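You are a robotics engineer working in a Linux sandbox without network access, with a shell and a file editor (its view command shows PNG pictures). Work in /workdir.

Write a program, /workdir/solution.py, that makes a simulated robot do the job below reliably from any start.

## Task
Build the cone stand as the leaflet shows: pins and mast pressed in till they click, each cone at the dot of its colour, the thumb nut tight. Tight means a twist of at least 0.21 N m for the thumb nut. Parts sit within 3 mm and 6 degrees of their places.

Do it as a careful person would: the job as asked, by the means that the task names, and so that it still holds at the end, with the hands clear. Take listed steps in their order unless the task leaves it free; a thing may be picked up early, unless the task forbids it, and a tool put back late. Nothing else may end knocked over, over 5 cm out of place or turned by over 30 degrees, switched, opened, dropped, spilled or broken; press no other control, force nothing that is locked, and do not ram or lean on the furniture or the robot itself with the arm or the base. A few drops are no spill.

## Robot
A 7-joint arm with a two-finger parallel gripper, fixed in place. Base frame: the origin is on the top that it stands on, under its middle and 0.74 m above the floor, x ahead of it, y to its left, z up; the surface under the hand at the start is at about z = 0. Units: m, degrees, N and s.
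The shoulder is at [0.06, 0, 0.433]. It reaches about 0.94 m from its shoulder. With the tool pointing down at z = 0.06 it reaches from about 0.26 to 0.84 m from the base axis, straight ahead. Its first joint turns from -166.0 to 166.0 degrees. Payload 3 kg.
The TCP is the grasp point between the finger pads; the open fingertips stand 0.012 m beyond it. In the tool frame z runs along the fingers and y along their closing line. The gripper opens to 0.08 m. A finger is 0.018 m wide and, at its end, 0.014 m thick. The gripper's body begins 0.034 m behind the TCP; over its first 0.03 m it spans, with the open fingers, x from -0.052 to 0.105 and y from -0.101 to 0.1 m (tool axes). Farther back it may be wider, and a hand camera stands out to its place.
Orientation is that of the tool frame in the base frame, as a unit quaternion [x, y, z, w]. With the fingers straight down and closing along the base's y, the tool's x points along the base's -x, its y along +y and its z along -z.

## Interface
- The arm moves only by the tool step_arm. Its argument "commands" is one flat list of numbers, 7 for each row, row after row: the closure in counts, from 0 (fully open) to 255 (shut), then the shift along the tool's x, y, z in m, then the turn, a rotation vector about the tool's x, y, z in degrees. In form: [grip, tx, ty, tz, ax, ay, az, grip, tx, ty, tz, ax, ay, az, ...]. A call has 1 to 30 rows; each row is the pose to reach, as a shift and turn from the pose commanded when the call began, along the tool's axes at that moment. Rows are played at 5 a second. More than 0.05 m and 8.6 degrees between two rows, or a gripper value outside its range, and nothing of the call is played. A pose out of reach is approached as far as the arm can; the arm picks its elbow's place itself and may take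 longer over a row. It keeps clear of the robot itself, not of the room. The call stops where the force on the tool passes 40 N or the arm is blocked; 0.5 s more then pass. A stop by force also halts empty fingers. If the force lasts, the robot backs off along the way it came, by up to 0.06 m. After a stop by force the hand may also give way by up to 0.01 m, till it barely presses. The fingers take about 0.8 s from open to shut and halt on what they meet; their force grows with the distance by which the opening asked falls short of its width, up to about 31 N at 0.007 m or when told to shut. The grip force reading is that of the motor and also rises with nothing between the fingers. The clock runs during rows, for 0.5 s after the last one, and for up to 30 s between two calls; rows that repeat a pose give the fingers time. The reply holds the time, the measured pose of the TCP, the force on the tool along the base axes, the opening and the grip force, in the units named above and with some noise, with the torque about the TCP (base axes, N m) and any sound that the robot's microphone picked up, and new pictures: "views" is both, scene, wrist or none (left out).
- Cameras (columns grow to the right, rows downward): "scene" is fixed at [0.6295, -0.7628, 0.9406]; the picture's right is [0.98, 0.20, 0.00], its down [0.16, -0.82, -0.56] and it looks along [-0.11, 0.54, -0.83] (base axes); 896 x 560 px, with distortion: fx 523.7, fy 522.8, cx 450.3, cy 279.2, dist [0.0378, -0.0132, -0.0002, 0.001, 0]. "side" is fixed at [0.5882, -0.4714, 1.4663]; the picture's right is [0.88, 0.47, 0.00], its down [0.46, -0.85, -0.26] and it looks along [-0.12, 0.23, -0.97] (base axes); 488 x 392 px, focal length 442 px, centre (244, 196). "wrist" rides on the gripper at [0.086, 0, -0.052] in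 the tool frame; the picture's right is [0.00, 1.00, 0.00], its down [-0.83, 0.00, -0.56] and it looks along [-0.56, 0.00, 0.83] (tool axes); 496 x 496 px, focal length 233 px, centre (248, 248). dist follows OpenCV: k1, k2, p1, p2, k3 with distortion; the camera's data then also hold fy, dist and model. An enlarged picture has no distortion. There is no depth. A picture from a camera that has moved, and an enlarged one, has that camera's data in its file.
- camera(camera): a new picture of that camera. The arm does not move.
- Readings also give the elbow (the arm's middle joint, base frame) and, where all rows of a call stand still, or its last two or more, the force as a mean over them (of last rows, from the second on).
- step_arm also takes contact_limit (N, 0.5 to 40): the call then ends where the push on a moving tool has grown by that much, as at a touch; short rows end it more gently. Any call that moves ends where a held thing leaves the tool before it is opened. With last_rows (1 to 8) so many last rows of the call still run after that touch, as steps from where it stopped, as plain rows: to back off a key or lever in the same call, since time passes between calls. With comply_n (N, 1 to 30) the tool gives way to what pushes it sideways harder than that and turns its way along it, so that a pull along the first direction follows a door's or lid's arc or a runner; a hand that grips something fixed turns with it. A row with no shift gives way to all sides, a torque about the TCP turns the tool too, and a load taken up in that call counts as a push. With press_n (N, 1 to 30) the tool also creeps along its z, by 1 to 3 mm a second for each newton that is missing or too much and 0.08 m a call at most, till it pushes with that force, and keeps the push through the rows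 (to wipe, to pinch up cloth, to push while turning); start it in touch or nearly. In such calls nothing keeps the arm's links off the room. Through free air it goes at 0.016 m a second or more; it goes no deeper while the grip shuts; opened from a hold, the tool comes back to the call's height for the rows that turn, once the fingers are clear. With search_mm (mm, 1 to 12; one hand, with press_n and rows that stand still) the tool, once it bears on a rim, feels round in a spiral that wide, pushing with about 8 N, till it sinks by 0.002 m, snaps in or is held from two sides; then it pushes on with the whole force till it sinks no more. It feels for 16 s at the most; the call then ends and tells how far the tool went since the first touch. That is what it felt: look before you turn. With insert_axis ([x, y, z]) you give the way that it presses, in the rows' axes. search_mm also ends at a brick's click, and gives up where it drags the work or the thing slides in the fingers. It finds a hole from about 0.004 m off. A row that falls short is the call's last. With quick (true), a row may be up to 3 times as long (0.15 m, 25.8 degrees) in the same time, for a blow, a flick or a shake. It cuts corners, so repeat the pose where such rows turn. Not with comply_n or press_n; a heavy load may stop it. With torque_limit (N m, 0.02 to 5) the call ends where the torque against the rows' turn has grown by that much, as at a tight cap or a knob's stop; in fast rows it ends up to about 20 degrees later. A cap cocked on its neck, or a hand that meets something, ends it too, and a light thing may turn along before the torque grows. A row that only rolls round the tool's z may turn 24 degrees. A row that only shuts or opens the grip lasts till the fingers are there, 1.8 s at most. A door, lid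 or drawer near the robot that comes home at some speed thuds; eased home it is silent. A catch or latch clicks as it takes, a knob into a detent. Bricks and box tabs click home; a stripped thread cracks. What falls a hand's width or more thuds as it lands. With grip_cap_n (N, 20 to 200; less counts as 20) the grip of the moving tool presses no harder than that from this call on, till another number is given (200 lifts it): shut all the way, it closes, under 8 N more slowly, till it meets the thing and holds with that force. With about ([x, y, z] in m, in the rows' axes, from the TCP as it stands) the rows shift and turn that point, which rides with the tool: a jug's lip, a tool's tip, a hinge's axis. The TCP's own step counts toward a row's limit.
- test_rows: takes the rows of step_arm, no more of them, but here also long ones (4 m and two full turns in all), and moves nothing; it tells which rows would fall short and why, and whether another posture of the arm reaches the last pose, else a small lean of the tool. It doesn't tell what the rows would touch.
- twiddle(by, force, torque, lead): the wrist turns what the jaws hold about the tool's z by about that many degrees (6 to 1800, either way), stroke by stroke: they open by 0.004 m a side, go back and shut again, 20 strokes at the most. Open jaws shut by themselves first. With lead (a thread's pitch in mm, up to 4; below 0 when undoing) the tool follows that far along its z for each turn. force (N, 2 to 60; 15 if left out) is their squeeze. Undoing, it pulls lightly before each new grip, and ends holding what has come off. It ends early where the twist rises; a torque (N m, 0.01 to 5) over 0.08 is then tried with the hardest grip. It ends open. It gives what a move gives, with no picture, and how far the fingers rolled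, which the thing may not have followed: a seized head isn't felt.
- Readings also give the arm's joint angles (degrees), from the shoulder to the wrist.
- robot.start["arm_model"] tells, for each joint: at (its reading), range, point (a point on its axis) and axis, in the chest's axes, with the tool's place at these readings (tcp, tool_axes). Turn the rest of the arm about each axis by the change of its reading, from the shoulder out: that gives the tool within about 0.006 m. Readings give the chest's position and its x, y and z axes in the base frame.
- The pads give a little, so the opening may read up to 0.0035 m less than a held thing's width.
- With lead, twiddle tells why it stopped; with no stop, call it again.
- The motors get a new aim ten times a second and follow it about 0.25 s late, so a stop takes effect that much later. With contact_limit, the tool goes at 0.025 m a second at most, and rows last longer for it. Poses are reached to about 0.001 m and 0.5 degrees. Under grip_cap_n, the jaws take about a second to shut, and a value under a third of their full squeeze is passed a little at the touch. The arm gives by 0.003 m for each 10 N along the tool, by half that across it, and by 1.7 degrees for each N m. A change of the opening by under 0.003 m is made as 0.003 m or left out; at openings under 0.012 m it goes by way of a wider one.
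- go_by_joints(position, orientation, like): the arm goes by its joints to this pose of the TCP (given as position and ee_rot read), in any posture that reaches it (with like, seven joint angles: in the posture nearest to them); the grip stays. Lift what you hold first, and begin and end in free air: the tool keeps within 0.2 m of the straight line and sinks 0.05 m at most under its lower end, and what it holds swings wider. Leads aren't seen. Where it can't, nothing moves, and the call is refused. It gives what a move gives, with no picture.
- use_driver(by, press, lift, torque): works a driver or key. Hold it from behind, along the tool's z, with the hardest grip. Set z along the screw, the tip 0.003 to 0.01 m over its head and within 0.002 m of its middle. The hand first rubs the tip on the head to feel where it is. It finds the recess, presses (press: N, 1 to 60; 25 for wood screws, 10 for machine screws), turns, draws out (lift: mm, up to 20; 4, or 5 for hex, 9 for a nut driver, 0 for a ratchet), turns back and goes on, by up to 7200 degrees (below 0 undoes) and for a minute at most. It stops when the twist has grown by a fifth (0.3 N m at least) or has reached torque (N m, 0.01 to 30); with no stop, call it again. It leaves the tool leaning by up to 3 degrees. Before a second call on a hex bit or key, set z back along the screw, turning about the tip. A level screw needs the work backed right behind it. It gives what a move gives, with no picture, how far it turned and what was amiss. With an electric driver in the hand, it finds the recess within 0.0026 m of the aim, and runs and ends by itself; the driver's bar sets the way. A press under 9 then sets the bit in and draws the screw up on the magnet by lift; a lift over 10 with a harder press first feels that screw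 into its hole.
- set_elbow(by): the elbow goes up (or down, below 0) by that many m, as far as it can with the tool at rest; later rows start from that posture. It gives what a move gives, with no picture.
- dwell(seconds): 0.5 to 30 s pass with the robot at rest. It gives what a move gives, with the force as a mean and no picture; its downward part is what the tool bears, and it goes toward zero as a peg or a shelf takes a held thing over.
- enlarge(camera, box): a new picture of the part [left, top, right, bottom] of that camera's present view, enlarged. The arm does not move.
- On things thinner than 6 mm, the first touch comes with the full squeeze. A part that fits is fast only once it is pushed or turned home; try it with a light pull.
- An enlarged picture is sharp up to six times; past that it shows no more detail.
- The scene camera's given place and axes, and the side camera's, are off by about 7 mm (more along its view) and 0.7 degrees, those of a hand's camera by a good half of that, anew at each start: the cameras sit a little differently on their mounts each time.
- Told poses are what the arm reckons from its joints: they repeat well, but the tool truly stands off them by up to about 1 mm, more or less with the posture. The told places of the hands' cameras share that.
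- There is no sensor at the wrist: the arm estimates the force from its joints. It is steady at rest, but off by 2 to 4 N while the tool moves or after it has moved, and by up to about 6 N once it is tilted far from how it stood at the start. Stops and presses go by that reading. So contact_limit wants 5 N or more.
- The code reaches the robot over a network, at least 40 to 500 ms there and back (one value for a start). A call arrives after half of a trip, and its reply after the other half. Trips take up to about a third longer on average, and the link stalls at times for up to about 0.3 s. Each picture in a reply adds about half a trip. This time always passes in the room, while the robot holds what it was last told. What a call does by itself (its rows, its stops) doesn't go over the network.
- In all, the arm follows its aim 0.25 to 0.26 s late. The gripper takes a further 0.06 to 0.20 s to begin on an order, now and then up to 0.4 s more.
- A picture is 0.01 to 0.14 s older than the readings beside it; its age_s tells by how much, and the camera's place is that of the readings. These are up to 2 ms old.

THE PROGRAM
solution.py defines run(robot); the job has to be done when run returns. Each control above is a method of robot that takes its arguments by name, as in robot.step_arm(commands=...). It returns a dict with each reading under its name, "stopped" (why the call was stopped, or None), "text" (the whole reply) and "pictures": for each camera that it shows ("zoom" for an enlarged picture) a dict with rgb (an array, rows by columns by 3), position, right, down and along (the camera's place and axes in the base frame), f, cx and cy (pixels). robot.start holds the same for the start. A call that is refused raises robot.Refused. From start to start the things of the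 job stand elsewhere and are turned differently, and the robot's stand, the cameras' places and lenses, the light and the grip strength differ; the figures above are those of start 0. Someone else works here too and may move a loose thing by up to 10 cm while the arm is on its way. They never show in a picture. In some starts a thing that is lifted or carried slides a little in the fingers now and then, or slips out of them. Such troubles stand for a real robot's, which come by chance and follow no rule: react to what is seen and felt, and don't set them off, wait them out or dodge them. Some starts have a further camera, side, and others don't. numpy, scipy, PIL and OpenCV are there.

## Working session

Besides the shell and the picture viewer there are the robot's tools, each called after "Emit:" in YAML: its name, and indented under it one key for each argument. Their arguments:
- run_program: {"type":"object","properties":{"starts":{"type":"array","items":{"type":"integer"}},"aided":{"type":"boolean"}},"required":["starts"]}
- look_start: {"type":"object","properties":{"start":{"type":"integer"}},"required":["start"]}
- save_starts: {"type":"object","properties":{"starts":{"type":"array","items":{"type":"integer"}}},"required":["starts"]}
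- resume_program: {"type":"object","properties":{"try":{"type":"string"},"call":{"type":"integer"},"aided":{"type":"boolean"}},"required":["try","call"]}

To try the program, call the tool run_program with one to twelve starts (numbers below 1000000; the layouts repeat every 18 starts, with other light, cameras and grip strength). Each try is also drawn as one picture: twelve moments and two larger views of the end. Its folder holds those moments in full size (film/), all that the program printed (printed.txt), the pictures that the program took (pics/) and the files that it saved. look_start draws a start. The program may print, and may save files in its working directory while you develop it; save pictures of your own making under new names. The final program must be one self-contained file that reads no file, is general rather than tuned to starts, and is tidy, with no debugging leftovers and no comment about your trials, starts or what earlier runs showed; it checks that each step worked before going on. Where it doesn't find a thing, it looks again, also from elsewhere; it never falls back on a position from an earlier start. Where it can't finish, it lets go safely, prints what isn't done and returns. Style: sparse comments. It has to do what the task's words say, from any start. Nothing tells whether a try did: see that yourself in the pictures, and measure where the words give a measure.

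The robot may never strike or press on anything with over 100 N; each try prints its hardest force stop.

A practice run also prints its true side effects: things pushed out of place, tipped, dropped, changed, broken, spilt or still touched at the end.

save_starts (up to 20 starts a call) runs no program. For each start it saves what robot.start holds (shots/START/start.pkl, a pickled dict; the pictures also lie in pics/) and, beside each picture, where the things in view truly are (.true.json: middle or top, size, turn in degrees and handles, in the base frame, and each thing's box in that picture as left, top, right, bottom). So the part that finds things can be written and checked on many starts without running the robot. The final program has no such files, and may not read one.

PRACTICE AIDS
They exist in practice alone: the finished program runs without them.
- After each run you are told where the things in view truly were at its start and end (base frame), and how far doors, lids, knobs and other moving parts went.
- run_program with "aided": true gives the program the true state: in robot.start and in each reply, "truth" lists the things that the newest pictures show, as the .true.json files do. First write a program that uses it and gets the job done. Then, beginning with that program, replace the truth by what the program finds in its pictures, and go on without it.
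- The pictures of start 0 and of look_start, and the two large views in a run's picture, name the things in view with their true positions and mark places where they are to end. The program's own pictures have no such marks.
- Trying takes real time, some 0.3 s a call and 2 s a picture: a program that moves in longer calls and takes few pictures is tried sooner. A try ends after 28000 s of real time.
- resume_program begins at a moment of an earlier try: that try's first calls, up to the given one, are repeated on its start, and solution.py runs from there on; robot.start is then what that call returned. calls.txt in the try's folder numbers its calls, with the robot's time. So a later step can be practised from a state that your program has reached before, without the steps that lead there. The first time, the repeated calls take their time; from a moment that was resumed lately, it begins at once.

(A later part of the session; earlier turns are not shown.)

```bash
cd /workdir && cat src/80_job.py
```

```text
# ---------------------------------------------------------------- the job

TIGHT = 0.25
# How far short of its place a part may stop before it is pressed or screwed home.
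LEEWAY = {PIN: 9 * MM, MAST: 9 * MM, NUT: 9.5 * MM}
# Where a part that does not go in is tried next, in mm along and across the pads.
HOPS = [(0, 0), (1.6, 0), (-1.6, 0), (0.8, 1.3), (-0.8, -1.3), (0.8, -1.3), (-0.8, 1.3),
        (3.4, 0), (-3.4, 0)]


def leaflet_steps(bench, dots):
    base, mast, guide, washer, nut = (bench.all(k)[0] for k in (BASE, MAST, GUIDE, WASHER, NUT))
    cones = [bench.all(CONES[THREADS.index(colour)])[0] for colour in dots]
    posts = list(zip(BOSSES, bench.all(PIN)[::-1], bench.all(SEAT), cones))
    return (
        [Step(pin, base, (x, BOSS_Y, FOOT), [base], 16) for x, pin, _, _ in posts]
        + [Step(seat, base, (x, BOSS_Y, 26), [pin, base], 84) for x, pin, seat, _ in posts]
        + [Step(cone, base, (x, BOSS_Y, 30), [pin, seat, base], 80) for x, pin, seat, cone in posts]
        + [Step(mast, base, (0, SOCKET_Y, FOOT), [base], 28),
           Step(guide, base, (0, SOCKET_Y, SHOULDER_Z), [mast], 39),
           Step(washer, base, (0, SOCKET_Y, SHOULDER_Z + 20), [mast, guide], 19),
           Step(nut, base, (0, SOCKET_Y, SHOULDER_Z + 28), [mast, guide, washer], 11)])


class Builder:
    def __init__(self, robot):
        self.arm = Arm(robot)
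        self.bench = Bench(self.arm)
        self.way_out, self.presses, self.twist = None, 0, 0

    def bring_within_reach(self, thing):
        """Moves a part to a free spot, and before it those that stand in the way."""
        bench = self.bench
        for _ in range(4):
            if is_reachable(bench, thing):
                return self.move_aside(thing)
            self.move_aside(blocker(bench, thing))

    def move_aside(self, thing):
        if thing and thing.kind is not PIN:
            self.carry_out(lay_bys(self.bench, thing)[0])

    def make_room(self, thing):
        other = blocker(self.bench, thing)
        if other:
            self.move_aside(other)
        else:
            self.sweep(thing)

    def carry_out(self, step):
        thing = step.thing
        self.arm.sounds, self.presses = '', 0
        for attempt in range(1, 13):
            try:
                if attempt % 4 == 0 and not self.is_engaged(step):
                    self.start_afresh(thing)
                if thing.lost:
                    self.trace(step)
                if not self.is_engaged(step):
                    self.fetch(step)
                    self.secure(step, self.put(step))
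                elif thing.kind in LEEWAY or not self.is_home(step):
                    self.secure(step, self.retake(step))
                return self.inspect(step)
            except Trouble as trouble:
                print(f'{thing.kind.name}: {trouble}')
                self.recover()
        raise Trouble(f'the {thing.kind.name} could not be fitted')

    def start_afresh(self, thing):
        if self.bench.held:
            self.lay_down()
        thing.lost = True

    def secure(self, step, home):
        kind = step.thing.kind
        if kind in (PIN, MAST) and step.base.kind is BASE:
            self.press(kind, home)
            if not (self.has_clicked(kind) or self.bench.check_hold()):
                raise Trouble('it has slid in the fingers')
        if kind is NUT and step.onto:
            self.tighten(step.thing, home)
        self.let_go()

    def trace(self, step):
        """Finds a part that has got away: on the way into its place, or on the bench."""
        is_near = norm((pos(step.thing.pose) - pos(step.goal))[:2]) < 0.05
        if not (is_near and self.look_over(step)):
            self.bench.seek(step.thing)

    def recover(self):
        arm, bench = self.arm, self.bench
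        arm.call('dwell', seconds=1)
        if bench.held and arm.opening < 3 * MM:
            bench.carried().lost, bench.held = True, None
            arm.grip(OPEN / 2)
        if not (bench.held or arm.asked):
            arm.grip(arm.opening + PLAY)
        self.withdraw()
        if arm.knocks > 2:
            raise Trouble('the arm keeps meeting something that was not seen')

    def withdraw(self):
        goal, self.way_out = self.way_out, None
        return goal is not None and self.arm.line(goal, step=0.012)

    def let_go(self):
        arm, bench = self.arm, self.bench
        if bench.held:
            bench.carried()
            bench.held = None
            arm.grip(arm.opening + PLAY)
        self.withdraw()

    def hold(self):
        return Hold(0, inv(self.bench.in_hand), self.arm.opening)

    def height(self, home):
        return (pos(self.arm.tool) - pos(home))[2]

    def is_engaged(self, step):
        thing, offset = step.thing, pos(step.thing.pose) - pos(step.goal)
        return (thing is not self.bench.held and not thing.lost and tilt_of(thing.pose) < 12
                and norm(offset[:2]) < 4 * MM and offset[2] < step.depth - 2 * MM)

    def fetch(self, step):
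        """Gets the part into a hold in which it can be fitted."""
        bench, thing = self.bench, step.thing
        for _ in range(3):
            if not bench.held:
                bench.look_at(thing.points.mean(0) * (1, 1, 0), 0.4)
                bench.glance()
                choice = choose_grip(bench, step)
                if not choice:
                    self.make_room(thing)
                    raise Trouble('there was no room to grip it')
                self.take(thing, *choice)
                stopped = self.withdraw()
                if stopped:
                    raise Trouble(f'lifting it was stopped: {stopped}')
            bench.check_hold()
            if put_stances(bench, step, self.hold()):
                return
            self.lay_by()
            if thing.lost:
                bench.seek(thing)
        raise Trouble('no hold suits its place')

    def sweep(self, thing):
        arm, bench = self.arm, self.bench
        for stance, push in itertools.islice(sweeps(bench, thing), 8):
            if bench.way(arm.joints, stance.joints):
                bench.travel(stance.joints)
                arm.grip(0)
                self.way_out, thing.lost = arm.aim, True
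                if not arm.line(stance.tool, step=3 * MM, contact_limit=10):
                    arm.move_by(push, step=4 * MM, contact_limit=12)
                    self.way_out = shifted(arm.aim, 0.07 * Z - 0.1 * push)
                self.withdraw()
                return arm.grip(OPEN / 2)

    def lay_by(self):
        for step in lay_bys(self.bench, self.bench.held):
            if put_stances(self.bench, step, self.hold()):
                self.put(step)
                return self.let_go()
        return self.lay_down()

    def lay_down(self):
        """Lays the held part on the bench in whatever way the hold allows."""
        arm, bench, thing = self.arm, self.bench, self.bench.held
        stance = bench.approach(rest_stances(bench, thing, self.hold()))
        self.way_out = arm.aim
        arm.line(shifted(stance.tool, -2 * MM * Z), step=4 * MM, contact_limit=8)
        self.let_go()
        thing.lost = True

    def take(self, thing, hold, stance):
        arm, bench = self.arm, self.bench
        relative = inv(thing.pose) @ stance.tool
        bench.travel(stance.joints)
        arm.asked = hold.opening
        for span, share in ((8, 0.6), (4, 0)):
            if not bench.refit(thing, span):
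                thing.lost = True
                raise Trouble('it is no longer where it was')
            self.way_out = shifted(thing.pose @ relative, stance.way)
            goal = shifted(thing.pose @ relative, share * stance.way)
            stopped = arm.line(goal) if share else arm.line(goal, step=3 * MM, contact_limit=12)
            if stopped and (share or norm(pos(arm.tool) - pos(goal)) > 0.12 * hold.width):
                thing.failed_grips.append(stance.tool)
                raise Trouble(f'the hand did not get to it: {stopped}')
        arm.grip(0)
        if abs(arm.opening - hold.width) > 5 * MM:
            arm.grip(hold.opening)
            thing.failed_grips.append(stance.tool)
            raise Trouble('the fingers missed it')
        bench.held, bench.in_hand = thing, inv(arm.tool) @ thing.pose
        bench.in_hand[1, 3] -= apply(bench.in_hand, pos(hold.pose))[1]

    def retake(self, step):
        """Takes hold of a part that has stopped short of its place."""
        choice = plan(self.bench, step.thing, partial(put_stances, self.bench, step))
        if not choice:
            raise Trouble('it cannot be reached where it sits')
        self.take(step.thing, *choice)
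        home = shifted(self.arm.aim, (pos(step.goal) - pos(step.thing.pose)) * Z)
        return self.lower(step, home)

    def put(self, step):
        """Carries the held part to its place; returns the tool's pose with the part home."""
        arm, bench = self.arm, self.bench
        for _ in range(4):
            stance = bench.approach(put_stances(bench, step, self.hold()))
            spin = frame(rot=rot(inv(step.goal) @ stance.tool @ bench.in_hand))
            if self.is_as_known(step):
                hover = shifted(step.goal @ spin @ inv(bench.in_hand), (step.depth + 4 * MM) * Z)
                self.way_out = shifted(hover, 0.036 * Z)
                if not arm.line(hover, step=0.01, rest=2) and self.is_as_known(step):
                    lag = pos((arm.aim - arm.tool) @ bench.in_hand) * (1, 1, 0)
                    home = step.goal @ spin @ inv(bench.in_hand)
                    return self.lower(step, shifted(home, 0.7 * lag * (0.7 < norm(lag) / MM < 4)))
                self.withdraw()
        raise Trouble('it does not stay still')

    def is_as_known(self, step):
        """Looks at the base and at the held part; says whether neither has moved much."""
        if step.base.kind is not BASE or self.bench.refit(step.base, 8, pos(step.goal)):
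            return self.bench.check_hold()
        self.withdraw()
        self.bench.seek(step.base)
        return False

    def lower(self, step, home):
        """Lowers the held part till it is in, trying next to the place where it catches."""
        arm, kind, fall = self.arm, step.thing.kind, short_of(step, self.hold())
        across = unit(rot(home)[:, 1] * (1, 1, 0))
        level = self.height(home)
        for hop in MM * np.array(HOPS) * (2 if kind is PIN else 1):
            goal = shifted(home, hop[0] * np.cross(across, Z) + hop[1] * across)
            arm.line(shifted(arm.aim, (level - self.height(home)) * Z), shifted(goal, level * Z))
            for _ in range(3):
                before = self.height(home)
                arm.line(shifted(goal, (fall or -2 * MM) * Z), step=3 * MM, contact_limit=10)
                if arm.opening < 3 * MM:
                    raise Trouble('it has left the fingers')
                if self.height(home) < fall + LEEWAY.get(kind, 3 * MM) or self.has_clicked(kind):
                    return goal
                if self.height(home) > min(before, step.depth) - MM:
                    break
                goal = shifted(goal, (pos(arm.tool) - pos(goal)) * (1, 1, 0))
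            level = self.height(home) + 4 * MM
        raise Trouble('it does not go down')

    def has_clicked(self, kind):
        return kind in (PIN, MAST) and 'snap' in self.arm.sounds

    def press(self, kind, home):
        """Presses a rod in. The mast is kept from leaning, as it jerks upright when it clicks."""
        arm, touch = self.arm, pos(self.arm.tool)
        self.presses += 1
        for _ in range(20):
            clicked = self.has_clicked(kind)
            drift = (pos(arm.tool) - touch) * (1, 1, 0) * (kind is MAST and not clicked)
            if (arm.force[2] > (16 if clicked else 31) or self.height(home) < -4 * MM
                    or arm.move_by(-1.5 * MM * Z - drift.clip(-0.6 * MM, 0.6 * MM), step=MM)):
                break
        arm.line(shifted(home, self.height(home) * Z))

    def tighten(self, nut, home):
        arm, opening = self.arm, self.arm.opening + PLAY
        self.bench.held, stud = None, frame(pos(home @ self.bench.in_hand))
        for spell in range(7):
            stopped = arm.call('twiddle', by=600, force=15, torque=1.2 * TIGHT, lead=1.0)
            arm.aim, arm.asked = arm.tool, opening
            # Square to the nut again, with the last joint in the middle of its range.
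            spin = yaw_of(arm.tool) - yaw_of(home) + arm.joints[6] - LAST_JOINTS.mean()
            rest = stud @ upright(0, 0, max(self.height(home), 0), spin) @ inv(stud) @ home
            nut.pose, self.way_out = rest @ self.bench.in_hand, shifted(rest, 0.05 * Z)
            arm.line(rest)
            may_be_tight = (stopped or spell > 2) and self.height(home) < 3 * MM
            if may_be_tight and all(self.bears_twist() for _ in range(2)):
                return
        raise Trouble('it does not get tight')

    def bears_twist(self):
        """Rolls the shut fingers on towards the nut's next corner. The torque reading wanders
        while the arm moves, so only its drop on letting go counts."""
        arm, rest, opening = self.arm, self.arm.aim, self.arm.asked
        least, self.twist = None, 0
        for roll in np.arange(1, 37) * 1.2:
            if least is None:
                arm.grip(0)
                least = arm.torque[2]
            if arm.line(rest @ upright(0, 0, 0, roll), rest=0):
                break
            held, least = arm.torque[2], min(least, arm.torque[2])
            if held - least > 1.3 * TIGHT:
                arm.grip(opening)
                least, self.twist = None, held - arm.torque[2]
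            if self.twist > TIGHT:
                break
        arm.grip(opening)
        arm.line(rest)
        return self.twist > TIGHT

    def locate(self, step, view):
        """Looks for a part at its place or higher up on the way in; says whether it is there."""
        thing, hiding = step.thing, self.bench.hiding(step.thing)
        shape, slack = thing.kind.shape, (0.7, 0.7, 1.5, 0.7, 0.7, 2)
        pose, score = fit(shape, step.goal, [view], slack, hiding=hiding)
        if score < 0.75:
            higher = [search(shape, shifted(step.goal, up * Z), [view],
                             {0: (3, 1), 1: (3, 1), 2: (8, 1)}, hiding=hiding)
                      for up in np.arange(6 * MM, step.depth + 6 * MM, 15 * MM)]
            fits = [fit(shape, guess, [view], slack, hiding=hiding) for guess in higher]
            pose, score = max([(pose, score + 0.06)] + fits, key=lambda result: result[1])
        if score > SURE:
            thing.pose = pose
        return score > SURE

    def is_home(self, step):
        off = inv(step.goal) @ step.thing.pose
        turned = abs(yaw_of(off)) * (step.thing.kind is GUIDE)
        return norm(pos(off)) < 2.5 * MM and max(tilt_of(off), turned) < 5

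    def look_over(self, step):
        """Looks for a part at its place, from both sides of the base if need be."""
        arm, bench, thing = self.arm, self.bench, step.thing
        span = np.vstack([apply(shifted(step.goal, up * Z), thing.kind.points)
                          for up in (0, step.depth / 2)])
        seen = self.locate(step, arm.close_up(span))
        for side in (-90, 90):
            if not (seen and self.is_home(step)):
                bench.look_at(span.mean(0), 0.28, 0.15 * heading(yaw_of(step.goal) + side))
                if step.base.kind is BASE and not bench.refit(step.base):
                    bench.seek(step.base)
                seen |= self.locate(step, arm.close_up(span))
        thing.lost = not seen
        return seen

    def inspect(self, step):
        if not (self.look_over(step) and self.is_home(step)):
            raise Trouble('it is not in its place')
        if self.presses in (1, 2) and not self.has_clicked(step.thing.kind):
            raise Trouble('it did not click')
        step.thing.mounted = step.base.kind is BASE
        if step.thing.mounted:
            step.thing.pose = step.goal

    def finish(self):
        """Puts down what the hand still holds and takes the hand clear."""
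        arm, bench = self.arm, self.bench
        if bench.held:
            try:
                self.lay_by()
            except Trouble:
                self.way_out = arm.aim
                arm.move_by(-pos(arm.aim) * Z, step=5 * MM, contact_limit=8)
                self.let_go()
        for base in bench.all(BASE):
            bench.look_at(pos(base.pose) + 0.1 * Z, 0.4, 0.2 * heading(yaw_of(base.pose) - 90))


def run(robot):
    builder = Builder(robot)
    bench, steps = builder.bench, []
    try:
        steps = leaflet_steps(bench, bench.dot_colours(bench.refine_camera(bench.survey())))
        for thing in barred(bench, steps):
            builder.bring_within_reach(thing)
        for step in steps:
            builder.carry_out(step)
        print(f'The stand is built; the thumb nut bore a twist of {builder.twist:.2f} N m.')
    except Exception as trouble:
        left = ', '.join(step.thing.kind.name for step in steps if not step.thing.mounted)
        print(f'Not finished: {trouble}. Still to be fitted: {left or "all parts"}.')
    try:
        builder.finish()
    except Trouble as trouble:
        print(f'The hand stays where it is: {trouble}.')
```

```bash
cd /workdir && cat src/50_arm.py; cat dev/lib.py; cat dev/t_seek.py; cat dev/t_move.py
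```

```text
# ---------------------------------------------------------------- moving

OPEN = 0.08


class Arm:
    """The robot's controls in terms of poses, with its latest readings."""

    def __init__(self, robot):
        self.robot = robot
        self.correction, self.gain = np.eye(4), np.zeros(3)
        self.sounds, self.knocks = '', 0
        self.read(robot.start)
        self.aim, self.asked = self.tool, self.opening

    def read(self, reply):
        self.reply = reply
        self.tool = frame(reply['position'], Rotation.from_quat(reply['ee_rot']).as_matrix())
        self.joints = np.array(reply['joint angles'], float)
        self.opening = reply['opening']
        self.sounds += str(reply.get('heard', ''))
        self.force = np.array(reply.get('mean force', reply['wrist_force']), float)
        self.torque = np.array(reply['wrist_torque'], float)

    def call(self, control, **arguments):
        try:
            self.read(getattr(self.robot, control)(**arguments))
        except self.robot.Refused as refusal:
            raise Trouble(f'{control} was refused: {refusal}') from None
        return self.reply['stopped']

    def play(self, poses, **options):
        """Plays the poses as rows; returns why it was stopped, if it was."""
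        closure = float(np.clip(255 * (1 - self.asked / OPEN), 0, 255))
        for first in range(0, len(poses), 30):
            batch = np.array(poses[first:first + 30])
            steps = inv(self.aim) @ batch
            rows = np.column_stack([np.full(len(batch), closure), pos(steps), rotvec(rot(steps))])
            stopped = self.call('step_arm', commands=rows.ravel().tolist(), **options)
            if not stopped and norm(pos(self.tool) - pos(batch[-1])) > 14 * MM:
                stopped = 'the arm fell short'
            self.aim = self.tool if stopped or 'out of reach' in self.reply['text'] else batch[-1]
            if stopped:
                return stopped
        return None

    def line(self, *goals, step=0.03, rest=1, **options):
        poses = [self.aim]
        for goal in goals:
            way = inv(poses[-1]) @ goal
            count = int(max(norm(pos(way)) / step, norm(rotvec(rot(way))) / 7)) + 1
            poses += list(between(poses[-1], goal, np.arange(1, count + 1) / count))
        return self.play(poses[1:] + poses[-1:] * rest, **options)

    def move_by(self, shift, **options):
        return self.line(shifted(self.aim, shift), **options)

    def grip(self, opening, **options):
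        self.asked = opening
        self.play([self.aim] * 2, **options)

    def jump(self, joints, halvings=3):
        """Goes to a posture, in shorter legs if the robot finds no way."""
        goal, before = link_frames(joints)[7], self.joints
        try:
            stopped = self.call('go_by_joints', position=pos(goal).tolist(), like=joints.tolist(),
                                orientation=Rotation.from_matrix(rot(goal)).as_quat().tolist())
        except Trouble:
            if halvings:
                self.jump((self.joints + joints) / 2, halvings - 1)
                return self.jump(joints, halvings - 1)
            stopped = self.line(goal)
        self.aim = self.tool if stopped else goal
        if stopped and 'blocked' in stopped:
            self.knocks += 1
            back = before - self.joints
            self.line(link_frames(self.joints + back * 8 / max(abs(back).max(), 8))[7])
        if stopped:
            raise Trouble(f'the arm was stopped on its way: {stopped}')

    def view(self, picture):
        hand = [solid.moved(self.tool) for solid in hand_outline(self.opening)]
        return View(picture, self.correction, self.gain, hand)

    def look(self):
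        return self.view(self.robot.camera(camera='wrist')['pictures']['wrist'])

    def enlarged(self, left, top, side):
        corners = [int(left), int(top), int(left + side), int(top + side)]
        return self.robot.enlarge(camera='wrist', box=corners)['pictures']['zoom']

    def close_up(self, points, margin=8 * MM):
        """An enlarged picture that just takes in the points."""
        lens = self.robot.start['pictures']['wrist']
        width = lens['rgb'].shape[1]
        local = apply(inv(self.tool @ CAMERA_MOUNT @ self.correction), points)
        flat = local[:, :2] / np.maximum(local[:, 2:], 0.01)
        pixels = (lens['cx'], lens['cy']) + lens['f'] * flat
        rim = lens['f'] * margin / np.maximum(local[:, 2:], 0.05)
        low, high = np.clip([(pixels - rim).min(0), (pixels + rim).max(0)], 0, width)
        least = max(width / 6, lens['f'] * 0.09 / max(local[:, 2].mean(), 0.05))
        side = int(min(max((high - low).max(), least), width))
        return self.view(self.enlarged(*np.clip((low + high - side) // 2, 0, width - side), side))

    def panorama(self):
        """A sharp picture of all that lies ahead of the fingers, put together from six."""
        wide = self.look().rgb
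        side = wide.shape[1] // 3
        tiles = [[self.enlarged(col * side, row * side, side) for col in range(3)]
                 for row in range(2)]

        def evened(row, col):
            rgb, same = tiles[row][col]['rgb'], wide[row * side:, col * side:][:side, :side]
            return np.clip(np.rint(rgb * (same.mean((0, 1)) / rgb.mean((0, 1)))), 0, 255)

        whole = np.vstack([np.hstack([evened(row, col) for col in range(3)]) for row in range(2)])
        return self.view({**tiles[0][0], 'rgb': whole})


def looking_at(target, eye, yaw, above_centre=18):
    """Tool poses that put the camera at the eye, with the target ahead of the fingers."""
    along = unit(target - eye)
    right = unit(np.cross(heading(yaw), along))
    along = np.broadcast_to(along, right.shape)
    axes = np.stack([right, np.cross(along, right), along], -1) @ turn(X, -above_centre)
    return frame(eye, axes) @ inv(CAMERA_MOUNT)


def hand_clearance(tools, solids, opening, load=None):
    balls = [PALM_BALLS] + ([] if opening is None else [finger_balls(opening)])
    if load is not None:
        balls.append(np.column_stack([load, np.zeros(len(load))]))
    return gaps(*placed_balls(tools, np.vstack(balls)), solids + ROBOT_STAND + ROBOT_TRUNK)


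def clearance(joints, solids, opening, load=None):
    """How far each posture keeps the arm, the hand and its load from the solids."""
    valid, joints = ~np.isnan(joints).any(1), np.nan_to_num(joints)
    centres, radii = arm_balls(joints)
    least = np.minimum(hand_clearance(link_frames(joints)[7], solids, opening, load),
                       gaps(centres, radii + 8 * MM, solids + ROBOT_STAND))
    return np.where(valid, least, -1.0)


class Router:
    """Finds postures that lead from start to goal in free air; room gives their clearance."""

    def __init__(self, start, goal, room, margin):
        self.ends, self.room, self.margin = np.array([start, goal]), room, margin
        self.end_tools, end_room = link_frames(self.ends)[7], room(self.ends)
        self.end_margins = np.minimum(0.6 * end_room, end_room - 2 * MM)

    def is_free(self, a, b):
        path = np.linspace(a, b, int(abs(b - a).max() / 1.5) + 4)
        tools = link_frames(path)[7]
        places = pos(tools)
        off_line = norm(places - np.linspace(places[0], places[-1], len(path))).max()
        if off_line > 0.15 or places[:, 2].min() < places[[0, -1], 2].min() - 0.03:
            return False
        apart = np.maximum(norm(places[:, None] - pos(self.end_tools)) - 0.08, 0)
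        turned = abs(rot(tools)[:, None] - rot(self.end_tools)).max((2, 3))
        needed = np.minimum((self.end_margins + 0.1 * apart + 0.015 * turned).min(1), self.margin)
        return all(np.all(self.room(path[::every]) >= needed[::every]) for every in (7, 1))

    def rises(self, end):
        q, tool = self.ends[end], self.end_tools[end]
        out = azimuth(pos(tool) - SHOULDER)
        shifts = [up * Z + aside for up in (0.04, 0.09, 0.16, 0.24, 0.34)
                  for aside in (0, *0.1 * heading(out + np.arange(0, 360, 90)))]
        raised = follow(np.tile(q, (len(shifts), 1)), shifted(tool, np.array(shifts)), 8)
        raised = raised[self.room(raised) > self.margin]
        ways = [[q]] + [[q, other] for other in raised if self.is_free(q, other)]
        ready = np.array([out, -10, 0, 125, 0, 65, q[6]])
        return ways + [way + [ready] for way in ways if self.is_free(way[-1], ready)][:1]

    def plain(self):
        """Straight there, or over the top."""
        if self.is_free(*self.ends):
            return [self.ends[1]]
        pairs = itertools.product(self.rises(0), self.rises(1))
        for up, down in sorted(pairs, key=lambda pair: effort(pair[0] + pair[1][::-1])):
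            legs = np.linspace(up[-1], down[-1], int(abs(up[-1] - down[-1])[:4].max() / 60) + 2)
            if all(self.is_free(a, b) for a, b in zip(legs, legs[1:])):
                return up[1:] + list(legs[1:-1]) + down[::-1]
        return None

    def winding(self):
        """Grows a tree of postures from each end till the two meet."""
        low = np.maximum(self.ends.min(0) - 35, JOINT_LOW + 3)
        high = np.minimum(self.ends.max(0) + 35, JOINT_HIGH - 3)
        trees = [self.rises(0), self.rises(1)]
        for i, aim in enumerate(np.random.default_rng(0).uniform(low, high, (200, 7))):
            tips = [None, None]
            for end in (i % 2, 1 - i % 2):
                tip = min(trees[end], key=lambda way: effort([way[-1], aim]))
                for q in np.linspace(tip[-1], aim, int(abs(aim - tip[-1]).max() / 15) + 2)[1:]:
                    if not self.is_free(tip[-1], q):
                        break
                    tip = tip + [q]
                    trees[end].append(tip)
                tips[end], aim = tip, tip[-1]
            if np.allclose(tips[0][-1], tips[1][-1]):
                return self.shortened(tips[0] + tips[1][-2::-1])
        return None

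    def shortened(self, way):
        if len(way) < 2:
            return []
        far = next((i for i in range(len(way) - 1, 1, -1) if self.is_free(way[0], way[i])), 1)
        return [way[far]] + self.shortened(way[far:])


def effort(stops):
    return np.sum(norm(np.diff(stops, axis=0) * (1, 1, 0.5, 1, 0.4, 0.4, 0.2)) + 10)


import os
os.environ["OMP_NUM_THREADS"]=os.environ["OPENBLAS_NUM_THREADS"]="1"
import glob,sys,json,pickle,time,os
sys.path.insert(0,'/workdir/dev')
exec(compile(''.join(open(f).read() for f in sorted(glob.glob('/workdir/src/*.py'))),'/workdir/dev/_all.py','exec'))
open('/workdir/dev/_all.py','w').write(''.join(open(f).read() for f in sorted(glob.glob('/workdir/src/*.py'))))
np.set_printoptions(precision=4,suppress=True,linewidth=170)
from lay import truth
from mont import mont
def start(s): return pickle.load(open(f'/workdir/shots/{s}/start.pkl','rb'))
def save(name,ims,cols,w,h=None,labels=None): cv2.imwrite(f'/workdir/v/{name}.png',mont([np.ascontiguousarray(i[...,::-1]) if i.ndim==3 else i for i in ims],cols,w,h,labels))
SHOTS=sorted(int(s) for s in os.listdir('/workdir/shots'))
def unpack(d):
    v=View.__new__(View);v.__dict__.update(d)
    if 'hand' not in d: v.hand=v.covered([] if v.tool is None else [s.moved(v.tool) for s in hand_outline(v.opening)])
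    if v.rgb.ndim<3: v.rgb=cv2.imdecode(v.rgb,1);v.hand=cv2.imdecode(v.hand,0)>0
    return v
def views(run): return [unpack(d) for d in pickle.load(open(f'/workdir/runs/{run}/views.pkl','rb'))]
def draw(view,shape,pose,im=None,col=(0,255,0),hiding=(),scale=1):
    im=cv2.resize(view.rgb,None,fx=scale,fy=scale,interpolation=cv2.INTER_CUBIC) if im is None else im
    p,t=showing(shape,pose,view,hiding)
    for u in (view.project(apply(pose,p))+.5)*scale-.5: cv2.circle(im,tuple(int(round(c*16)) for c in u),14,col,-1,cv2.LINE_AA,4)
    return im
SURVEYS={int(r.split('start')[1]):r for r in sorted(os.listdir('/workdir/runs')) if r[:3] in('005','007','008')}
def survey(s):
    V=views(SURVEYS[s]);P=V[1::2]
    g=np.median([v.balance() for v in P],0)
    for v in P: v.gain=g;v.kept={}
    return P
import re,ast
def texts(run):
    out={}
    for blk in open(f'/workdir/runs/{run}/texts.txt').read().split('\n#'):
        L=blk.lstrip('#').split('\n');d={'call':L[0].split()[1],'args':L[0]}
        for l in L[1:]:
            k,_,v=l.partition(': ')
            try: d[k]=np.array(ast.literal_eval(v))
            except Exception: d[k]=v
        out[int(L[0].split()[0])]=d
    return out
KK={k.name:k for k in [BASE,LEAFLET,RACK,PIN,MAST,SEAT,GUIDE,WASHER,NUT]+CONES}
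class _FA: opening=.05
def state(run,i=0):
    f=sorted(glob.glob(f'/workdir/runs/{run}/fits/s*.pkl'))[i] if i<20 else f'/workdir/runs/{run}/fits/s{i:04d}.pkl'
    d=pickle.load(open(f,'rb'));a=_FA();a.joints=d['joints'];a.correction=d['corr'];a.gain=d['gain'];b=Bench(a);b.patch=Patch(*d['patch']);b.fixed=[Solid(*d['wall'])];b.tag=d['tag']
    for n,p,m,l in d['things']:
        t=Thing(KK[n],p);t.mounted,t.lost=m,l;b.things.append(t)
    a.jump=lambda q:setattr(a,'joints',q);a.play=lambda *x:0;a.aim=0
    return b
def panos(run,lo=0,hi=9999,b=None):
    V=[unpack(pickle.load(open(f,'rb'))) for f in sorted(glob.glob(f'/workdir/runs/{run}/fits/p*.pkl')) if lo<=int(f[-8:-4])<=hi]
    for v in V:
        if b: v.gain=b.arm.gain;v.pose=v.told@b.arm.correction
    return V
def fitdata(run,n):
    v,k,g,p,h=pickle.load(open(f'/workdir/runs/{run}/fits/{n:03d}.pkl','rb'));return unpack(v),KK[k[0]],g,p,[Solid(*x) for x in h]
def scenes(run):
    out=[]
    for f in sorted(glob.glob(f'/workdir/runs/{run}/pics/*scene.png')):
        d=json.load(open(f[:-4]+'.json'));d['rgb']=cv2.imread(f)[...,::-1];out.append(d)
    return out

def leafcases():
    D={};[D.update(pickle.load(open(f'/workdir/dev/leaf{i}.pkl','rb'))) for i in (0,1)];return dict(sorted(D.items()))
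def leafcase(r):
    d=leafcases()[r];V=[unpack(pickle.load(open(f,'rb'))) for f in sorted(glob.glob(f'/workdir/runs/{r}/fits/p*.pkl'))[:4]]
    for v in V: v.pose=v.told@d['corr'];v.gain=d['gain']
    return V,Patch(*d['patch']),ROBOT_STAND[:1]+solids_of([Thing(KK[n],p) for n,p in d['things']]),d['T']
exec(open('/workdir/dev/lib.py').read())
def one(a):
    run,n,was=a
    b=state(run,n);th=b.things[b.tag];V=panos(run,n,n+34,b)[:3];t=time.time()
    last=th.points.mean(0)*(1,1,0)
    if th.kind is BASE or not V: return None
    p=b.pick_out(th,V,Patch(frame(last),(.2,.2)))
    now=None if p is None else np.append(apply(p,th.kind.middle)/MM,tilt_of(p)).round(0)
    same=was is not None and now is not None and abs(now-was).max()<3
    return f'same {th.kind.name[:4]} {time.time()-t:.0f}s' if same else f'{run} {n} {th.kind.name} now {now} was {was}'
J=[]
for run in sorted(r for r in os.listdir('/workdir/runs') if r[:3]>=sys.argv[1]):
    L=[l for l in open(f'/workdir/runs/{run}/log.txt') if re.search('SEEK|FOUND',l)]
    for l,m in zip(L,L[1:]+['']):
        if 'SEEK' in l and os.path.exists(f'/workdir/runs/{run}/fits/s{int(l.split()[0]):04d}.pkl'):
            was=np.array([float(x) for x in re.findall(r'-?[\d.]+',m.split('[')[1])]).round(0) if 'FOUND' in m else None
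            if was is not None or not J or J[-1][0]!=run or J[-1][2] is not None: J.append((run,int(l.split()[0]),was))
from multiprocessing import Pool
with Pool(2) as p:
    R=[]
    for r in p.imap(one,J):
        if r: R.append(r);print(r if r!="same" else ".",end="\n" if r!="same" else "",flush=True)
print(len(J),R.count('same'))
_n=__name__;__name__='x';exec(open('/workdir/dev/t_plan.py').read());__name__=_n
def setup(seed):
    rng=np.random.default_rng(seed);b=layout(seed%18);S=leaflet_steps(b,THREADS);i=rng.choice([4,5,6,7,4,5,6,7,13,14,15])
    for st in S[:i]: st.thing.pose=st.goal; st.thing.mounted=True
    st=S[i];th=st.thing;k=th.kind
    for _ in range(999):
        p=shifted(th.pose,rng.uniform(.05,.1)*heading(rng.uniform(0,360)));P=apply(p,k.points)
        if min(s.distance(P).min() for s in b.solids(th)+ROBOT_STAND)>.005 and b.patch.contains(pos(p),.04): break
    th.pose=p;return b,st,i,0
def one3(seed):
    t0=time.time();b,st,i,tilt=setup(seed);c=st.thing.points.mean(0)
    under=-ROBOT_STAND[0].moved(frame(-.086*Z)).distance(c*(1,1,0))
    inside=min(.152-c[0],c[0]+.205,.222-c[1],c[1]+.132)
    r='' if is_reachable(b,st.thing) else 'UNR '+do(b,st)
    return f'{seed:3d} {i} {st.thing.kind.name[:4]} {np.round(c,2)} in{inside*1000:.0f} far{norm((c-SHOULDER)[:2]):.2f} '+r+f' {time.time()-t0:.0f}s'
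if __name__=='__main__':
    from multiprocessing import Pool
    with Pool(2) as p:
        for o in p.imap(one3,eval(sys.argv[1])): print(o,flush=True)
```

```bash
cd /workdir && ls dev/*.txt dev/*.out /tmp/*.txt 2>/dev/null | head -20; cat dev/t_plan.py; cat src/20_view.py | sed -n 1,134p
```

```text
/tmp/fall.txt
/tmp/fall2.txt
/tmp/fall3.txt
/tmp/move.txt
/tmp/plan.txt
/tmp/s0.txt
/tmp/s1.txt
/tmp/seek.txt
exec(open('/workdir/dev/lib.py').read())
KINDS={k.name:k for k,_ in KIT}
class FakeArm: opening=.05;joints=np.array([0,-10,0,125,0,65,0.])
def make(pose,half,wall,T):
    b=Bench(FakeArm());b.patch=Patch(pose,half);b.fixed=[Solid(*wall)]
    b.things=[Thing(KINDS[n],p) for n,p in T];rack,=b.all(FULL_RACK);rack.kind=RACK
    b.things+=[Thing(k,rack.pose@frame((x*MM,0,5*MM))) for k,x in [(MAST,0)]+[(PIN,x) for x in RACK_HOLES]]
    b.arm.jump=lambda q:setattr(b.arm,'joints',q);b.arm.play=lambda *a:0;b.arm.aim=0
    return b
def layout(s): return make(*pickle.load(open(f'/workdir/dev/found_{s}.pkl','rb')))
def do(b,st):
    th=st.thing;out=''
    for _ in range(6):
        try: b.look_at(th.points.mean(0)*(1,1,0),.4)
        except Trouble as e: out+='LOOK!'
        ch=choose_grip(b,st)
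        if not ch and (o:=blocker(b,th)):
            out+=f'aside-{o.kind.name[:4]}('+do(b,lay_bys(b,o)[0])+') ';continue
        if not ch:
            sw=next((s for s in itertools.islice(sweeps(b,th),8) if b.way(b.arm.joints,s[0].joints)),None)
            if not sw: return out+f'NONE!{np.round(pos(th.pose),2)}'
            th.pose=shifted(th.pose,sw[1]*.85);out+='sweep ';k=th.kind
            if b.all(BASE)[0].solids[0].distance(th.points.mean(0)*(1,1,0))>0: th.pose=shifted(th.pose,-apply(th.pose,k.points if stands(th) else k.shape.edges[:,:3])[:,2].min()*Z)
            continue
        hold,pick=ch
        b.arm.joints=pick.joints;b.held=th;b.in_hand=inv(hold.pose);b.arm.opening=hold.width;th.pose=link_frames(pick.joints)[7]@b.in_hand
        tg=next((o for o in [st]+lay_bys(b,th) if put_stances(b,o,hold)),None)
        try: put=b.approach(put_stances(b,tg,hold) if tg else rest_stances(b,th,hold))
        except Trouble: b.held=None;return out+'NOWAY!'
        b.held=None;b.arm.opening+=PLAY
        if tg: th.pose=tg.goal
        else:
            p=put.tool@b.in_hand;t=tilt_of(p);out+=f'rest{t:.0f}/';k=th.kind
            to=0 if t<RIGHTS_ITSELF.get(k,0)+5 else 180 if t>150 and k in(NUT,GUIDE,WASHER) else k.lying
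            A=turn(unit(np.cross(Z,p[:3,2])),to-t)@rot(p);p=frame(apply(p,k.middle)-A@k.middle,A)
            th.pose=shifted(p,-apply(p,k.shape.edges[:,:3] if to else k.points)[:,2].min()*Z)
        if tg is not st or pick.cost+put.cost>9: out+=f"{'' if tg is st else 'relay'}{hold.lean:.0f}:{pick.cost:.0f}+{put.cost:.0f} "
        if tg is st: return out
    return out+'LOOP!'
def job(b):
    out='';B=Builder.__new__(Builder);B.bench=b;L=[];B.carry_out=lambda st:L.append('early '+st.thing.kind.name[:4]+do(b,st))
    for t in barred(b,leaflet_steps(b,THREADS)): B.bring_within_reach(t)
    out=' '.join(L)+' '
    for st in leaflet_steps(b,THREADS):
        r=do(b,st);st.thing.pose=st.goal
        if r: out+=f'{st.thing.kind.name[:4]}:{r} '
    return out
def one(s):
    t0=time.time();return f'{s:2d} '+job(layout(s))+f'{time.time()-t0:.0f}s'
if __name__=='__main__':
    from multiprocessing import Pool
    with Pool(2) as p:
        for o in p.imap(one,[int(a) for a in sys.argv[1:]] or range(18)): print(o,flush=True)
def why(b,q,th):
    c,r=arm_balls(q[None]);hc,hr=placed_balls(link_frames(q[None])[7],PALM_BALLS);o=[]
    for n,S in [(t.kind.name,t.solids) for t in b.things if t is not th]+[('stand',ROBOT_STAND),('trunk',ROBOT_TRUNK),('wall',b.fixed),('top',[TOP])]:
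        d=np.min([s.distance(c[0]) for s in S],0)-r-8*MM
        o+=[(round(float(d.min()/MM)),f'arm{d.argmin()}',n)]*(n!='trunk')+[(round(float(gaps(hc,hr,S)[0]/MM)),'hand',n)]
    return sorted(o)[:3]
# ---------------------------------------------------------------- pictures

WOOD = np.log([150.0, 120.0, 84.0])
# Ranges of redness, yellowness and lightness.
COLOURS = {
    'wood': [(0.12, 0.38), (0.22, 0.62), (-1.3, 9)],
    'pale': [(-0.07, 0.09), (-0.05, 0.17), (-0.75, 9)],
    'black': [(-0.2, 0.1), (-0.25, 0.14), (-9, -0.4)],
    'yellow': [(0.1, 0.4), (0.85, 9), (-1.2, 9)],
    'green': [(-9, -0.45), (0.2, 9), (-1.8, 9)],
    'red': [(0.75, 9), (-0.6, 0.25), (-1.6, 9)],
    'blue': [(-9, -0.1), (-9, -0.4), (-1.6, 9)],
    'orange': [(0.4, 1.0), (0.35, 9), (-1.2, 9)],
    'brass': [(0.05, 0.42), (0.62, 9), (-1.8, 9)],
}


class View:
    """A picture with its camera. Colours are balanced by the gain of that camera."""

    def __init__(self, picture, correction=np.eye(4), gain=np.zeros(3), hand=()):
        self.f, self.centre = picture['f'], np.array([picture['cx'], picture['cy']]) - 0.5
        self.rgb = np.asarray(picture['rgb'], np.uint8)
        if picture.get('dist') is not None:
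            ideal = np.array([[self.f, 0, self.centre[0]], [0, self.f, self.centre[1]], [0, 0, 1]])
            real = ideal.copy()
            real[1, 1] = picture.get('fy', self.f)
            self.rgb = cv2.undistort(self.rgb, real, np.array(picture['dist'], float), None, ideal)
        self.size = np.array(self.rgb.shape[1::-1])
        axes = np.array([picture[k] for k in ('right', 'down', 'along')], float).T
        self.told = frame(picture['position'], Rotation.from_matrix(axes).as_matrix())
        self.pose, self.gain = self.told @ correction, gain
        self.hand = self.covered(hand)

    @property
    def eye(self):
        return pos(self.pose)

    def depth(self, points):
        return (points - self.eye) @ self.pose[:3, 2]

    def project(self, points):
        local = (points - self.eye) @ rot(self.pose)
        return self.centre + self.f * local[..., :2] / np.maximum(local[..., 2:], 1e-4)

    def rays(self, pixels):
        flat = (np.asarray(pixels, float) - self.centre) / self.f
        return unit(flat @ rot(self.pose)[:, :2].T + self.pose[:3, 2])

    def sees(self, points, margin=0):
        pixels = self.project(points)
        within = np.all((pixels >= margin) & (pixels <= self.size - 1 - margin), -1)
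        return within & ~lookup(self.hand, pixels)

    def covered(self, solids):
        mask = np.zeros(self.rgb.shape[:2], np.uint8)
        for corners in (solid.corners() for solid in solids):
            if self.depth(corners).min() > 5 * MM:
                hull = cv2.convexHull(self.project(corners).astype(np.int32))
                cv2.fillConvexPoly(mask, hull, 1)
        return cv2.dilate(mask, np.ones((7, 7))) > 0

    def window(self, pixels, margin):
        """The part of the picture round the pixels, and its top left corner."""
        pixels = pixels.reshape(-1, 2)
        low = np.clip(pixels.min(0) - margin, 0, self.size - 16).astype(int)
        high = np.clip(pixels.max(0) + margin + 1, low + 16, self.size).astype(int)
        return self.rgb[low[1]:high[1], low[0]:high[0]], low

    def smoothed(self, rgb, blur=1.0):
        smooth = cv2.GaussianBlur(rgb.astype(np.float32), (0, 0), blur)
        return smooth * np.exp(self.gain).astype(np.float32) + 2

    def balance(self):
        """The gain that gives the bench its usual colour."""
        logs = np.log(self.smoothed(self.rgb)[::4, ::4])
        rays = self.rays(4 * np.stack(np.indices(logs.shape[:2])[::-1], -1))
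        near = norm(self.eye - rays * self.eye[2] / np.minimum(rays[..., 2:], -1e-3)) < 1
        red, yellow, light = tones(logs)
        warmth, lit = red + yellow, light > -1.2
        wood = near & lit & (warmth > min(np.percentile(warmth[lit], 10), 0.1) + 0.33)
        return WOOD - np.median(logs[wood], 0) + self.gain if wood.any() else self.gain

    def coloured(self, colour):
        """How much each pixel looks like that colour. Steel mirrors the bench, so it is told
        by its sharp upright edges."""
        smooth = self.smoothed(self.rgb)
        if colour != 'steel':
            limits = zip(tones(np.log(smooth)), COLOURS[colour])
            return np.all([(low < tone) & (tone < high) for tone, (low, high) in limits], 0)
        up = rot(self.pose)[2]
        x, y = (np.float32(self.f * up[i] - (np.arange(self.size[i]) - self.centre[i]) * up[2])
                for i in (0, 1))
        return cv2.dilate(edginess(crispness(smooth), np.arctan2(x, -y[:, None])), np.ones((5, 5)))

    def shows(self, colour, points):
        return self.sees(points) & lookup(self.coloured(colour), self.project(points))


def tones(logs):
    """Redness, yellowness and lightness; the last is zero for the bench's wood."""
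    r, g, b = np.moveaxis(logs, -1, 0)
    return r - g, g - b, np.maximum(np.maximum(r, g), b) - float(WOOD[0])


def vivid(smooth):
    roots = np.sqrt(smooth)
    return 2 * roots - 1.2 * roots.mean(-1, keepdims=True)


def crispness(smooth):
    """Products of the slopes of a picture's fine detail."""
    products = 0
    for plane in cv2.split(vivid(smooth)):
        detail = plane - 0.9 * cv2.GaussianBlur(plane, (0, 0), 2.5)
        gx, gy = (cv2.Sobel(detail, cv2.CV_32F, *order, scale=0.25) for order in ((1, 0), (0, 1)))
        products += cv2.merge([gx * gx, gx * gy, gy * gy])
    return cv2.split(cv2.GaussianBlur(products, (0, 0), 0.8))


def edginess(products, normal):
    """From 0 to 1, for edges whose normal has that angle in radians."""
    xx, xy, yy = products
    twice = np.float32(2 * normal)
    energy = np.maximum(np.cos(twice) * (xx - yy) + 2 * np.sin(twice) * xy - 0.5 * (xx + yy), 0)
    return energy / (energy + 0.012)


def lookup(image, pixels):
    cols = np.clip(np.rint(pixels[..., 0]), 0, image.shape[1] - 1).astype(int)
    rows = np.clip(np.rint(pixels[..., 1]), 0, image.shape[0] - 1).astype(int)
    return image[rows, cols]
```

```bash
cd /workdir && grep UNR /tmp/move.txt | cut -c1-150; cat src/30_shape.py | sed -n 75,223p
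```

```text
 30 5 seat [ 0.13 -0.09  0.01] in17 far0.12 UNR NONE![ 0.13 -0.09  0.  ] 5s
 34 4 seat [0.16 0.21 0.01] in-7 far0.23 UNR aside-mast() 42:9+2  6s
 90 7 seat [0.1  0.19 0.01] in30 far0.20 UNR NONE![0.1  0.19 0.  ] 4s
 97 5 seat [0.14 0.03 0.01] in7 far0.09 UNR NONE![0.14 0.03 0.  ] 3s
201 7 seat [0.14 0.08 0.01] in11 far0.11 UNR NONE![0.14 0.08 0.  ] 3s
239 14 wash [ 0.79 -0.43  0.  ] in-638 far0.85 UNR NONE![ 0.79 -0.43  0.  ] 11s
256 4 seat [0.13 0.16 0.01] in17 far0.17 UNR NONE![0.13 0.16 0.  ] 5s
264 5 seat [ 0.14 -0.07  0.01] in15 far0.10 UNR NONE![ 0.14 -0.07  0.  ] 4s
272 5 seat [0.17 0.01 0.01] in-16 far0.11 UNR sweep  5s
277 5 seat [0.16 0.06 0.01] in-6 far0.12 UNR aside-mast()  5s
298 5 seat [0.11 0.22 0.01] in7 far0.22 UNR aside-mast()  6s
321 4 seat [0.12 0.2  0.01] in25 far0.21 UNR NONE![0.12 0.2  0.  ] 12s
437 6 seat [ 0.13 -0.1   0.01] in22 far0.12 UNR NONE![ 0.13 -0.1   0.  ] 6s
498 5 seat [ 0.12 -0.1   0.01] in31 far0.11 UNR NONE![ 0.12 -0.1   0.  ] 4s
531 5 seat [0.14 0.06 0.01] in8 far0.10 UNR NONE![0.14 0.06 0.  ] 3s
585 5 seat [0.14 0.06 0.01] in10 far0.10 UNR NONE![0.14 0.06 0.  ] 3s
599 14 wash [ 0.79 -0.46  0.  ] in-641 far0.86 UNR NONE![ 0.79 -0.46  0.  ] 10s
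        shows = abs(np.sum(tangents * unit(eye - points), 1)) < 0.97
        starts = points + 2.5 * MM * unit(eye - points)
        for normals, offsets in self.lumps:
            closing = (eye - starts) @ normals.T + 1e-12
            meets = (offsets - 0.1 * MM - starts @ normals.T) / closing
            enters = np.where(closing < 0, meets, 0).max(1)
            shows &= np.maximum(enters, 0) >= np.where(closing > 0, meets, 1).min(1)
        return points[shows], tangents[shows]


def unhidden(points, eye, solids):
    clear = np.ones(len(points), bool)
    if solids and len(points):
        steps = np.linspace(0.004, min(0.4, 0.8 * norm(eye - points).min()), 60)
        rays = points[:, None] + unit(eye - points)[:, None] * steps[:, None]
        clear = gaps(rays, np.zeros(len(steps)), solids, 2 * MM) > MM
    return clear


def showing(shape, pose, view, hiding=(), margin=3):
    """The shape's edges, in its own frame, that this view can see."""
    points, tangents = shape.outline(apply(inv(pose), view.eye))
    seen = view.sees(apply(pose, points), margin)
    seen[seen] = unhidden(apply(pose, points[seen]), view.eye, hiding)
    return points[seen], tangents[seen]


def across(view, pose, points, tangents):
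    pixels = view.project(apply(pose, points))
    along = unit(view.project(apply(pose, points + 1e-4 * tangents)) - pixels)
    return pixels, along[:, ::-1] * (1, -1)


def contrast(view, pixels, normals, reach):
    """How sharply the colour steps at each whole offset up to reach along the normals."""
    rgb, corner = view.window(pixels, reach + 10)
    patch, offsets = vivid(view.smoothed(rgb, 0.8)), np.arange(-reach - 4, reach + 5)[:, None]
    strip = 0
    for side in (-2, -1, 0, 1, 2):
        at = (pixels + side * normals[:, ::-1] * (1, -1))[:, None] + offsets * normals[:, None]
        strip += cv2.remap(patch, (at - corner).astype(np.float32), None,
                           cv2.INTER_LINEAR, borderMode=cv2.BORDER_REPLICATE) / 5
    slope = strip[:, 2:] - strip[:, :-2]
    return norm(slope[:, 3:-3]), norm(slope[:, 6:] + slope[:, :-6]) / 2


def presence(sharp, broad):
    step = np.maximum(sharp - broad, 0) ** 2
    return step / (step + 0.25 ** 2)


def nearest_edges(view, pixels, normals, reaches):
    reach = int(np.ceil(reaches.max()))
    sharp, broad = contrast(view, pixels, normals, reach + 1)
    offsets = np.arange(-reach, reach + 1)
    away = abs(offsets) / reaches[:, None]
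    before, here, after = sharp[:, :-2], sharp[:, 1:-1], sharp[:, 2:]
    strength = presence(sharp, broad)[:, 1:-1] * ((here >= before) & (here > after) & (away <= 1))
    at = np.arange(len(pixels)), np.argmax(strength * here ** 0.3 / (1 + 2 * away ** 2), 1)
    fine = 0.5 * (after[at] - before[at]) / np.maximum(2 * here[at] - before[at] - after[at], 1e-6)
    return offsets[at[1]] + np.clip(fine, -0.5, 0.5), strength[at]


def agreement(shape, poses, view, hiding=(), tolerance=1.0, samples=160):
    """For poses that lie near each other, the share of the shape's edges that the view shows."""
    middle = poses[len(poses) // 2]
    points, tangents = showing(shape, middle, view, hiding)
    if len(points) < 12:
        return np.zeros(len(poses))
    pick = np.linspace(0, len(points) - 1, min(samples, len(points))).astype(int)
    points, tangents = points[pick], tangents[pick]
    pixels = view.project(points @ np.swapaxes(rot(poses), 1, 2) + pos(poses)[:, None])
    rgb, corner = view.window(pixels, 8 + tolerance)
    products = crispness(view.smoothed(rgb))
    bins = np.rint(azimuth(across(view, middle, points, tangents)[1]) / 15).astype(int) % 12
    spread = np.ones((2 * int(tolerance) + 1,) * 2, np.uint8)
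    total = np.zeros(len(poses))
    for k in np.unique(bins):
        response = cv2.dilate(edginess(products, np.radians(15 * k)), spread)
        total += lookup(response, pixels[:, bins == k] - corner).sum(1)
    return total / len(points)


def search(shape, pose, views, ranges, pivot=None, hiding=()):
    """The best of a grid of poses; ranges gives (span, step) for each freedom that is searched."""
    pivot = frame(pos(pose)) if pivot is None else pivot
    axes = [np.arange(-round(ranges[i][0] / ranges[i][1]), round(ranges[i][0] / ranges[i][1]) + 1)
            * ranges[i][1] if i in ranges else [0] for i in range(6)]
    poses = pivot @ twist(np.stack(np.meshgrid(*axes), -1).reshape(-1, 6)) @ inv(pivot) @ pose
    step = MM * max(ranges[i][1] for i in ranges if i < 3)
    scores = 0
    for view in views:
        tolerance = 0.4 * step * view.f / max(view.depth(pos(pose)), 0.05)
        scores += agreement(shape, poses, view, hiding, tolerance)
    return poses[scores.argmax()]


def fit(shape, pose, views, slack, pivot=None, hiding=(), reaches=(8, 5, 3, 2)):
    """Draws the shape onto the edges in the views. Slack is how far (mm, degrees) each freedom
    may plausibly be off. Returns the pose and the share of its edges that were found."""
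    pivot = frame(pos(pose)) if pivot is None else pivot
    slack, first, state, score = np.array(slack, float), pose, np.zeros(6), 0.0

    def posed(v):
        return pivot @ twist(v * slack) @ inv(pivot) @ first

    for reach in reaches:
        matches = [m for m in (match(shape, pose, view, reach, hiding) for view in views) if m]
        if not matches:
            return first, 0.0
        strength = np.concatenate([m.strength for m in matches])
        nudges = 1e-2 / np.maximum(slack, 1e-2)
        for _ in range(2):
            errors = np.array([np.concatenate([m.errors(t) for m in matches])
                               for t in posed(state + np.vstack([np.zeros(6), np.diag(nudges)]))])
            jac, step = (errors[1:] - errors[0]).T / nudges, np.zeros(6)
            for _ in range(4):
                weights = strength / (1 + ((errors[0] + jac @ step) / (0.35 * reach)) ** 2) ** 2
                weights = weights * 60 / max(strength.sum(), 30)
                step = -np.linalg.solve(jac.T @ (weights[:, None] * jac) + np.eye(6),
                                        jac.T @ (weights * errors[0]) + state)
            state = state + step
        pose = posed(state)
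        score = float(np.mean(strength * np.exp(-((errors[0] + jac @ step) / 1.5) ** 4)))
    return pose, score


class Match:
    """Points of a shape's edges and the lines in a view on which they were found."""

    def __init__(self, view, points, found, normals, strength):
        self.view, self.points, self.found = view, points, found
        self.normals, self.strength = normals, strength

    def errors(self, pose):
        return np.sum((self.view.project(apply(pose, self.points)) - self.found) * self.normals, 1)


def match(shape, pose, view, reach, hiding=()):
    points, tangents = showing(shape, pose, view, hiding)
    if len(points) < 12:
        return None
    pixels, normals = across(view, pose, points, tangents)
    depths = view.depth(apply(pose, points))
    reaches = np.maximum(np.rint(reach * depths.min() / depths), 2)
    offsets, strength = nearest_edges(view, pixels, normals, reaches)
    return Match(view, points, pixels + offsets[:, None] * normals, normals, strength)
```

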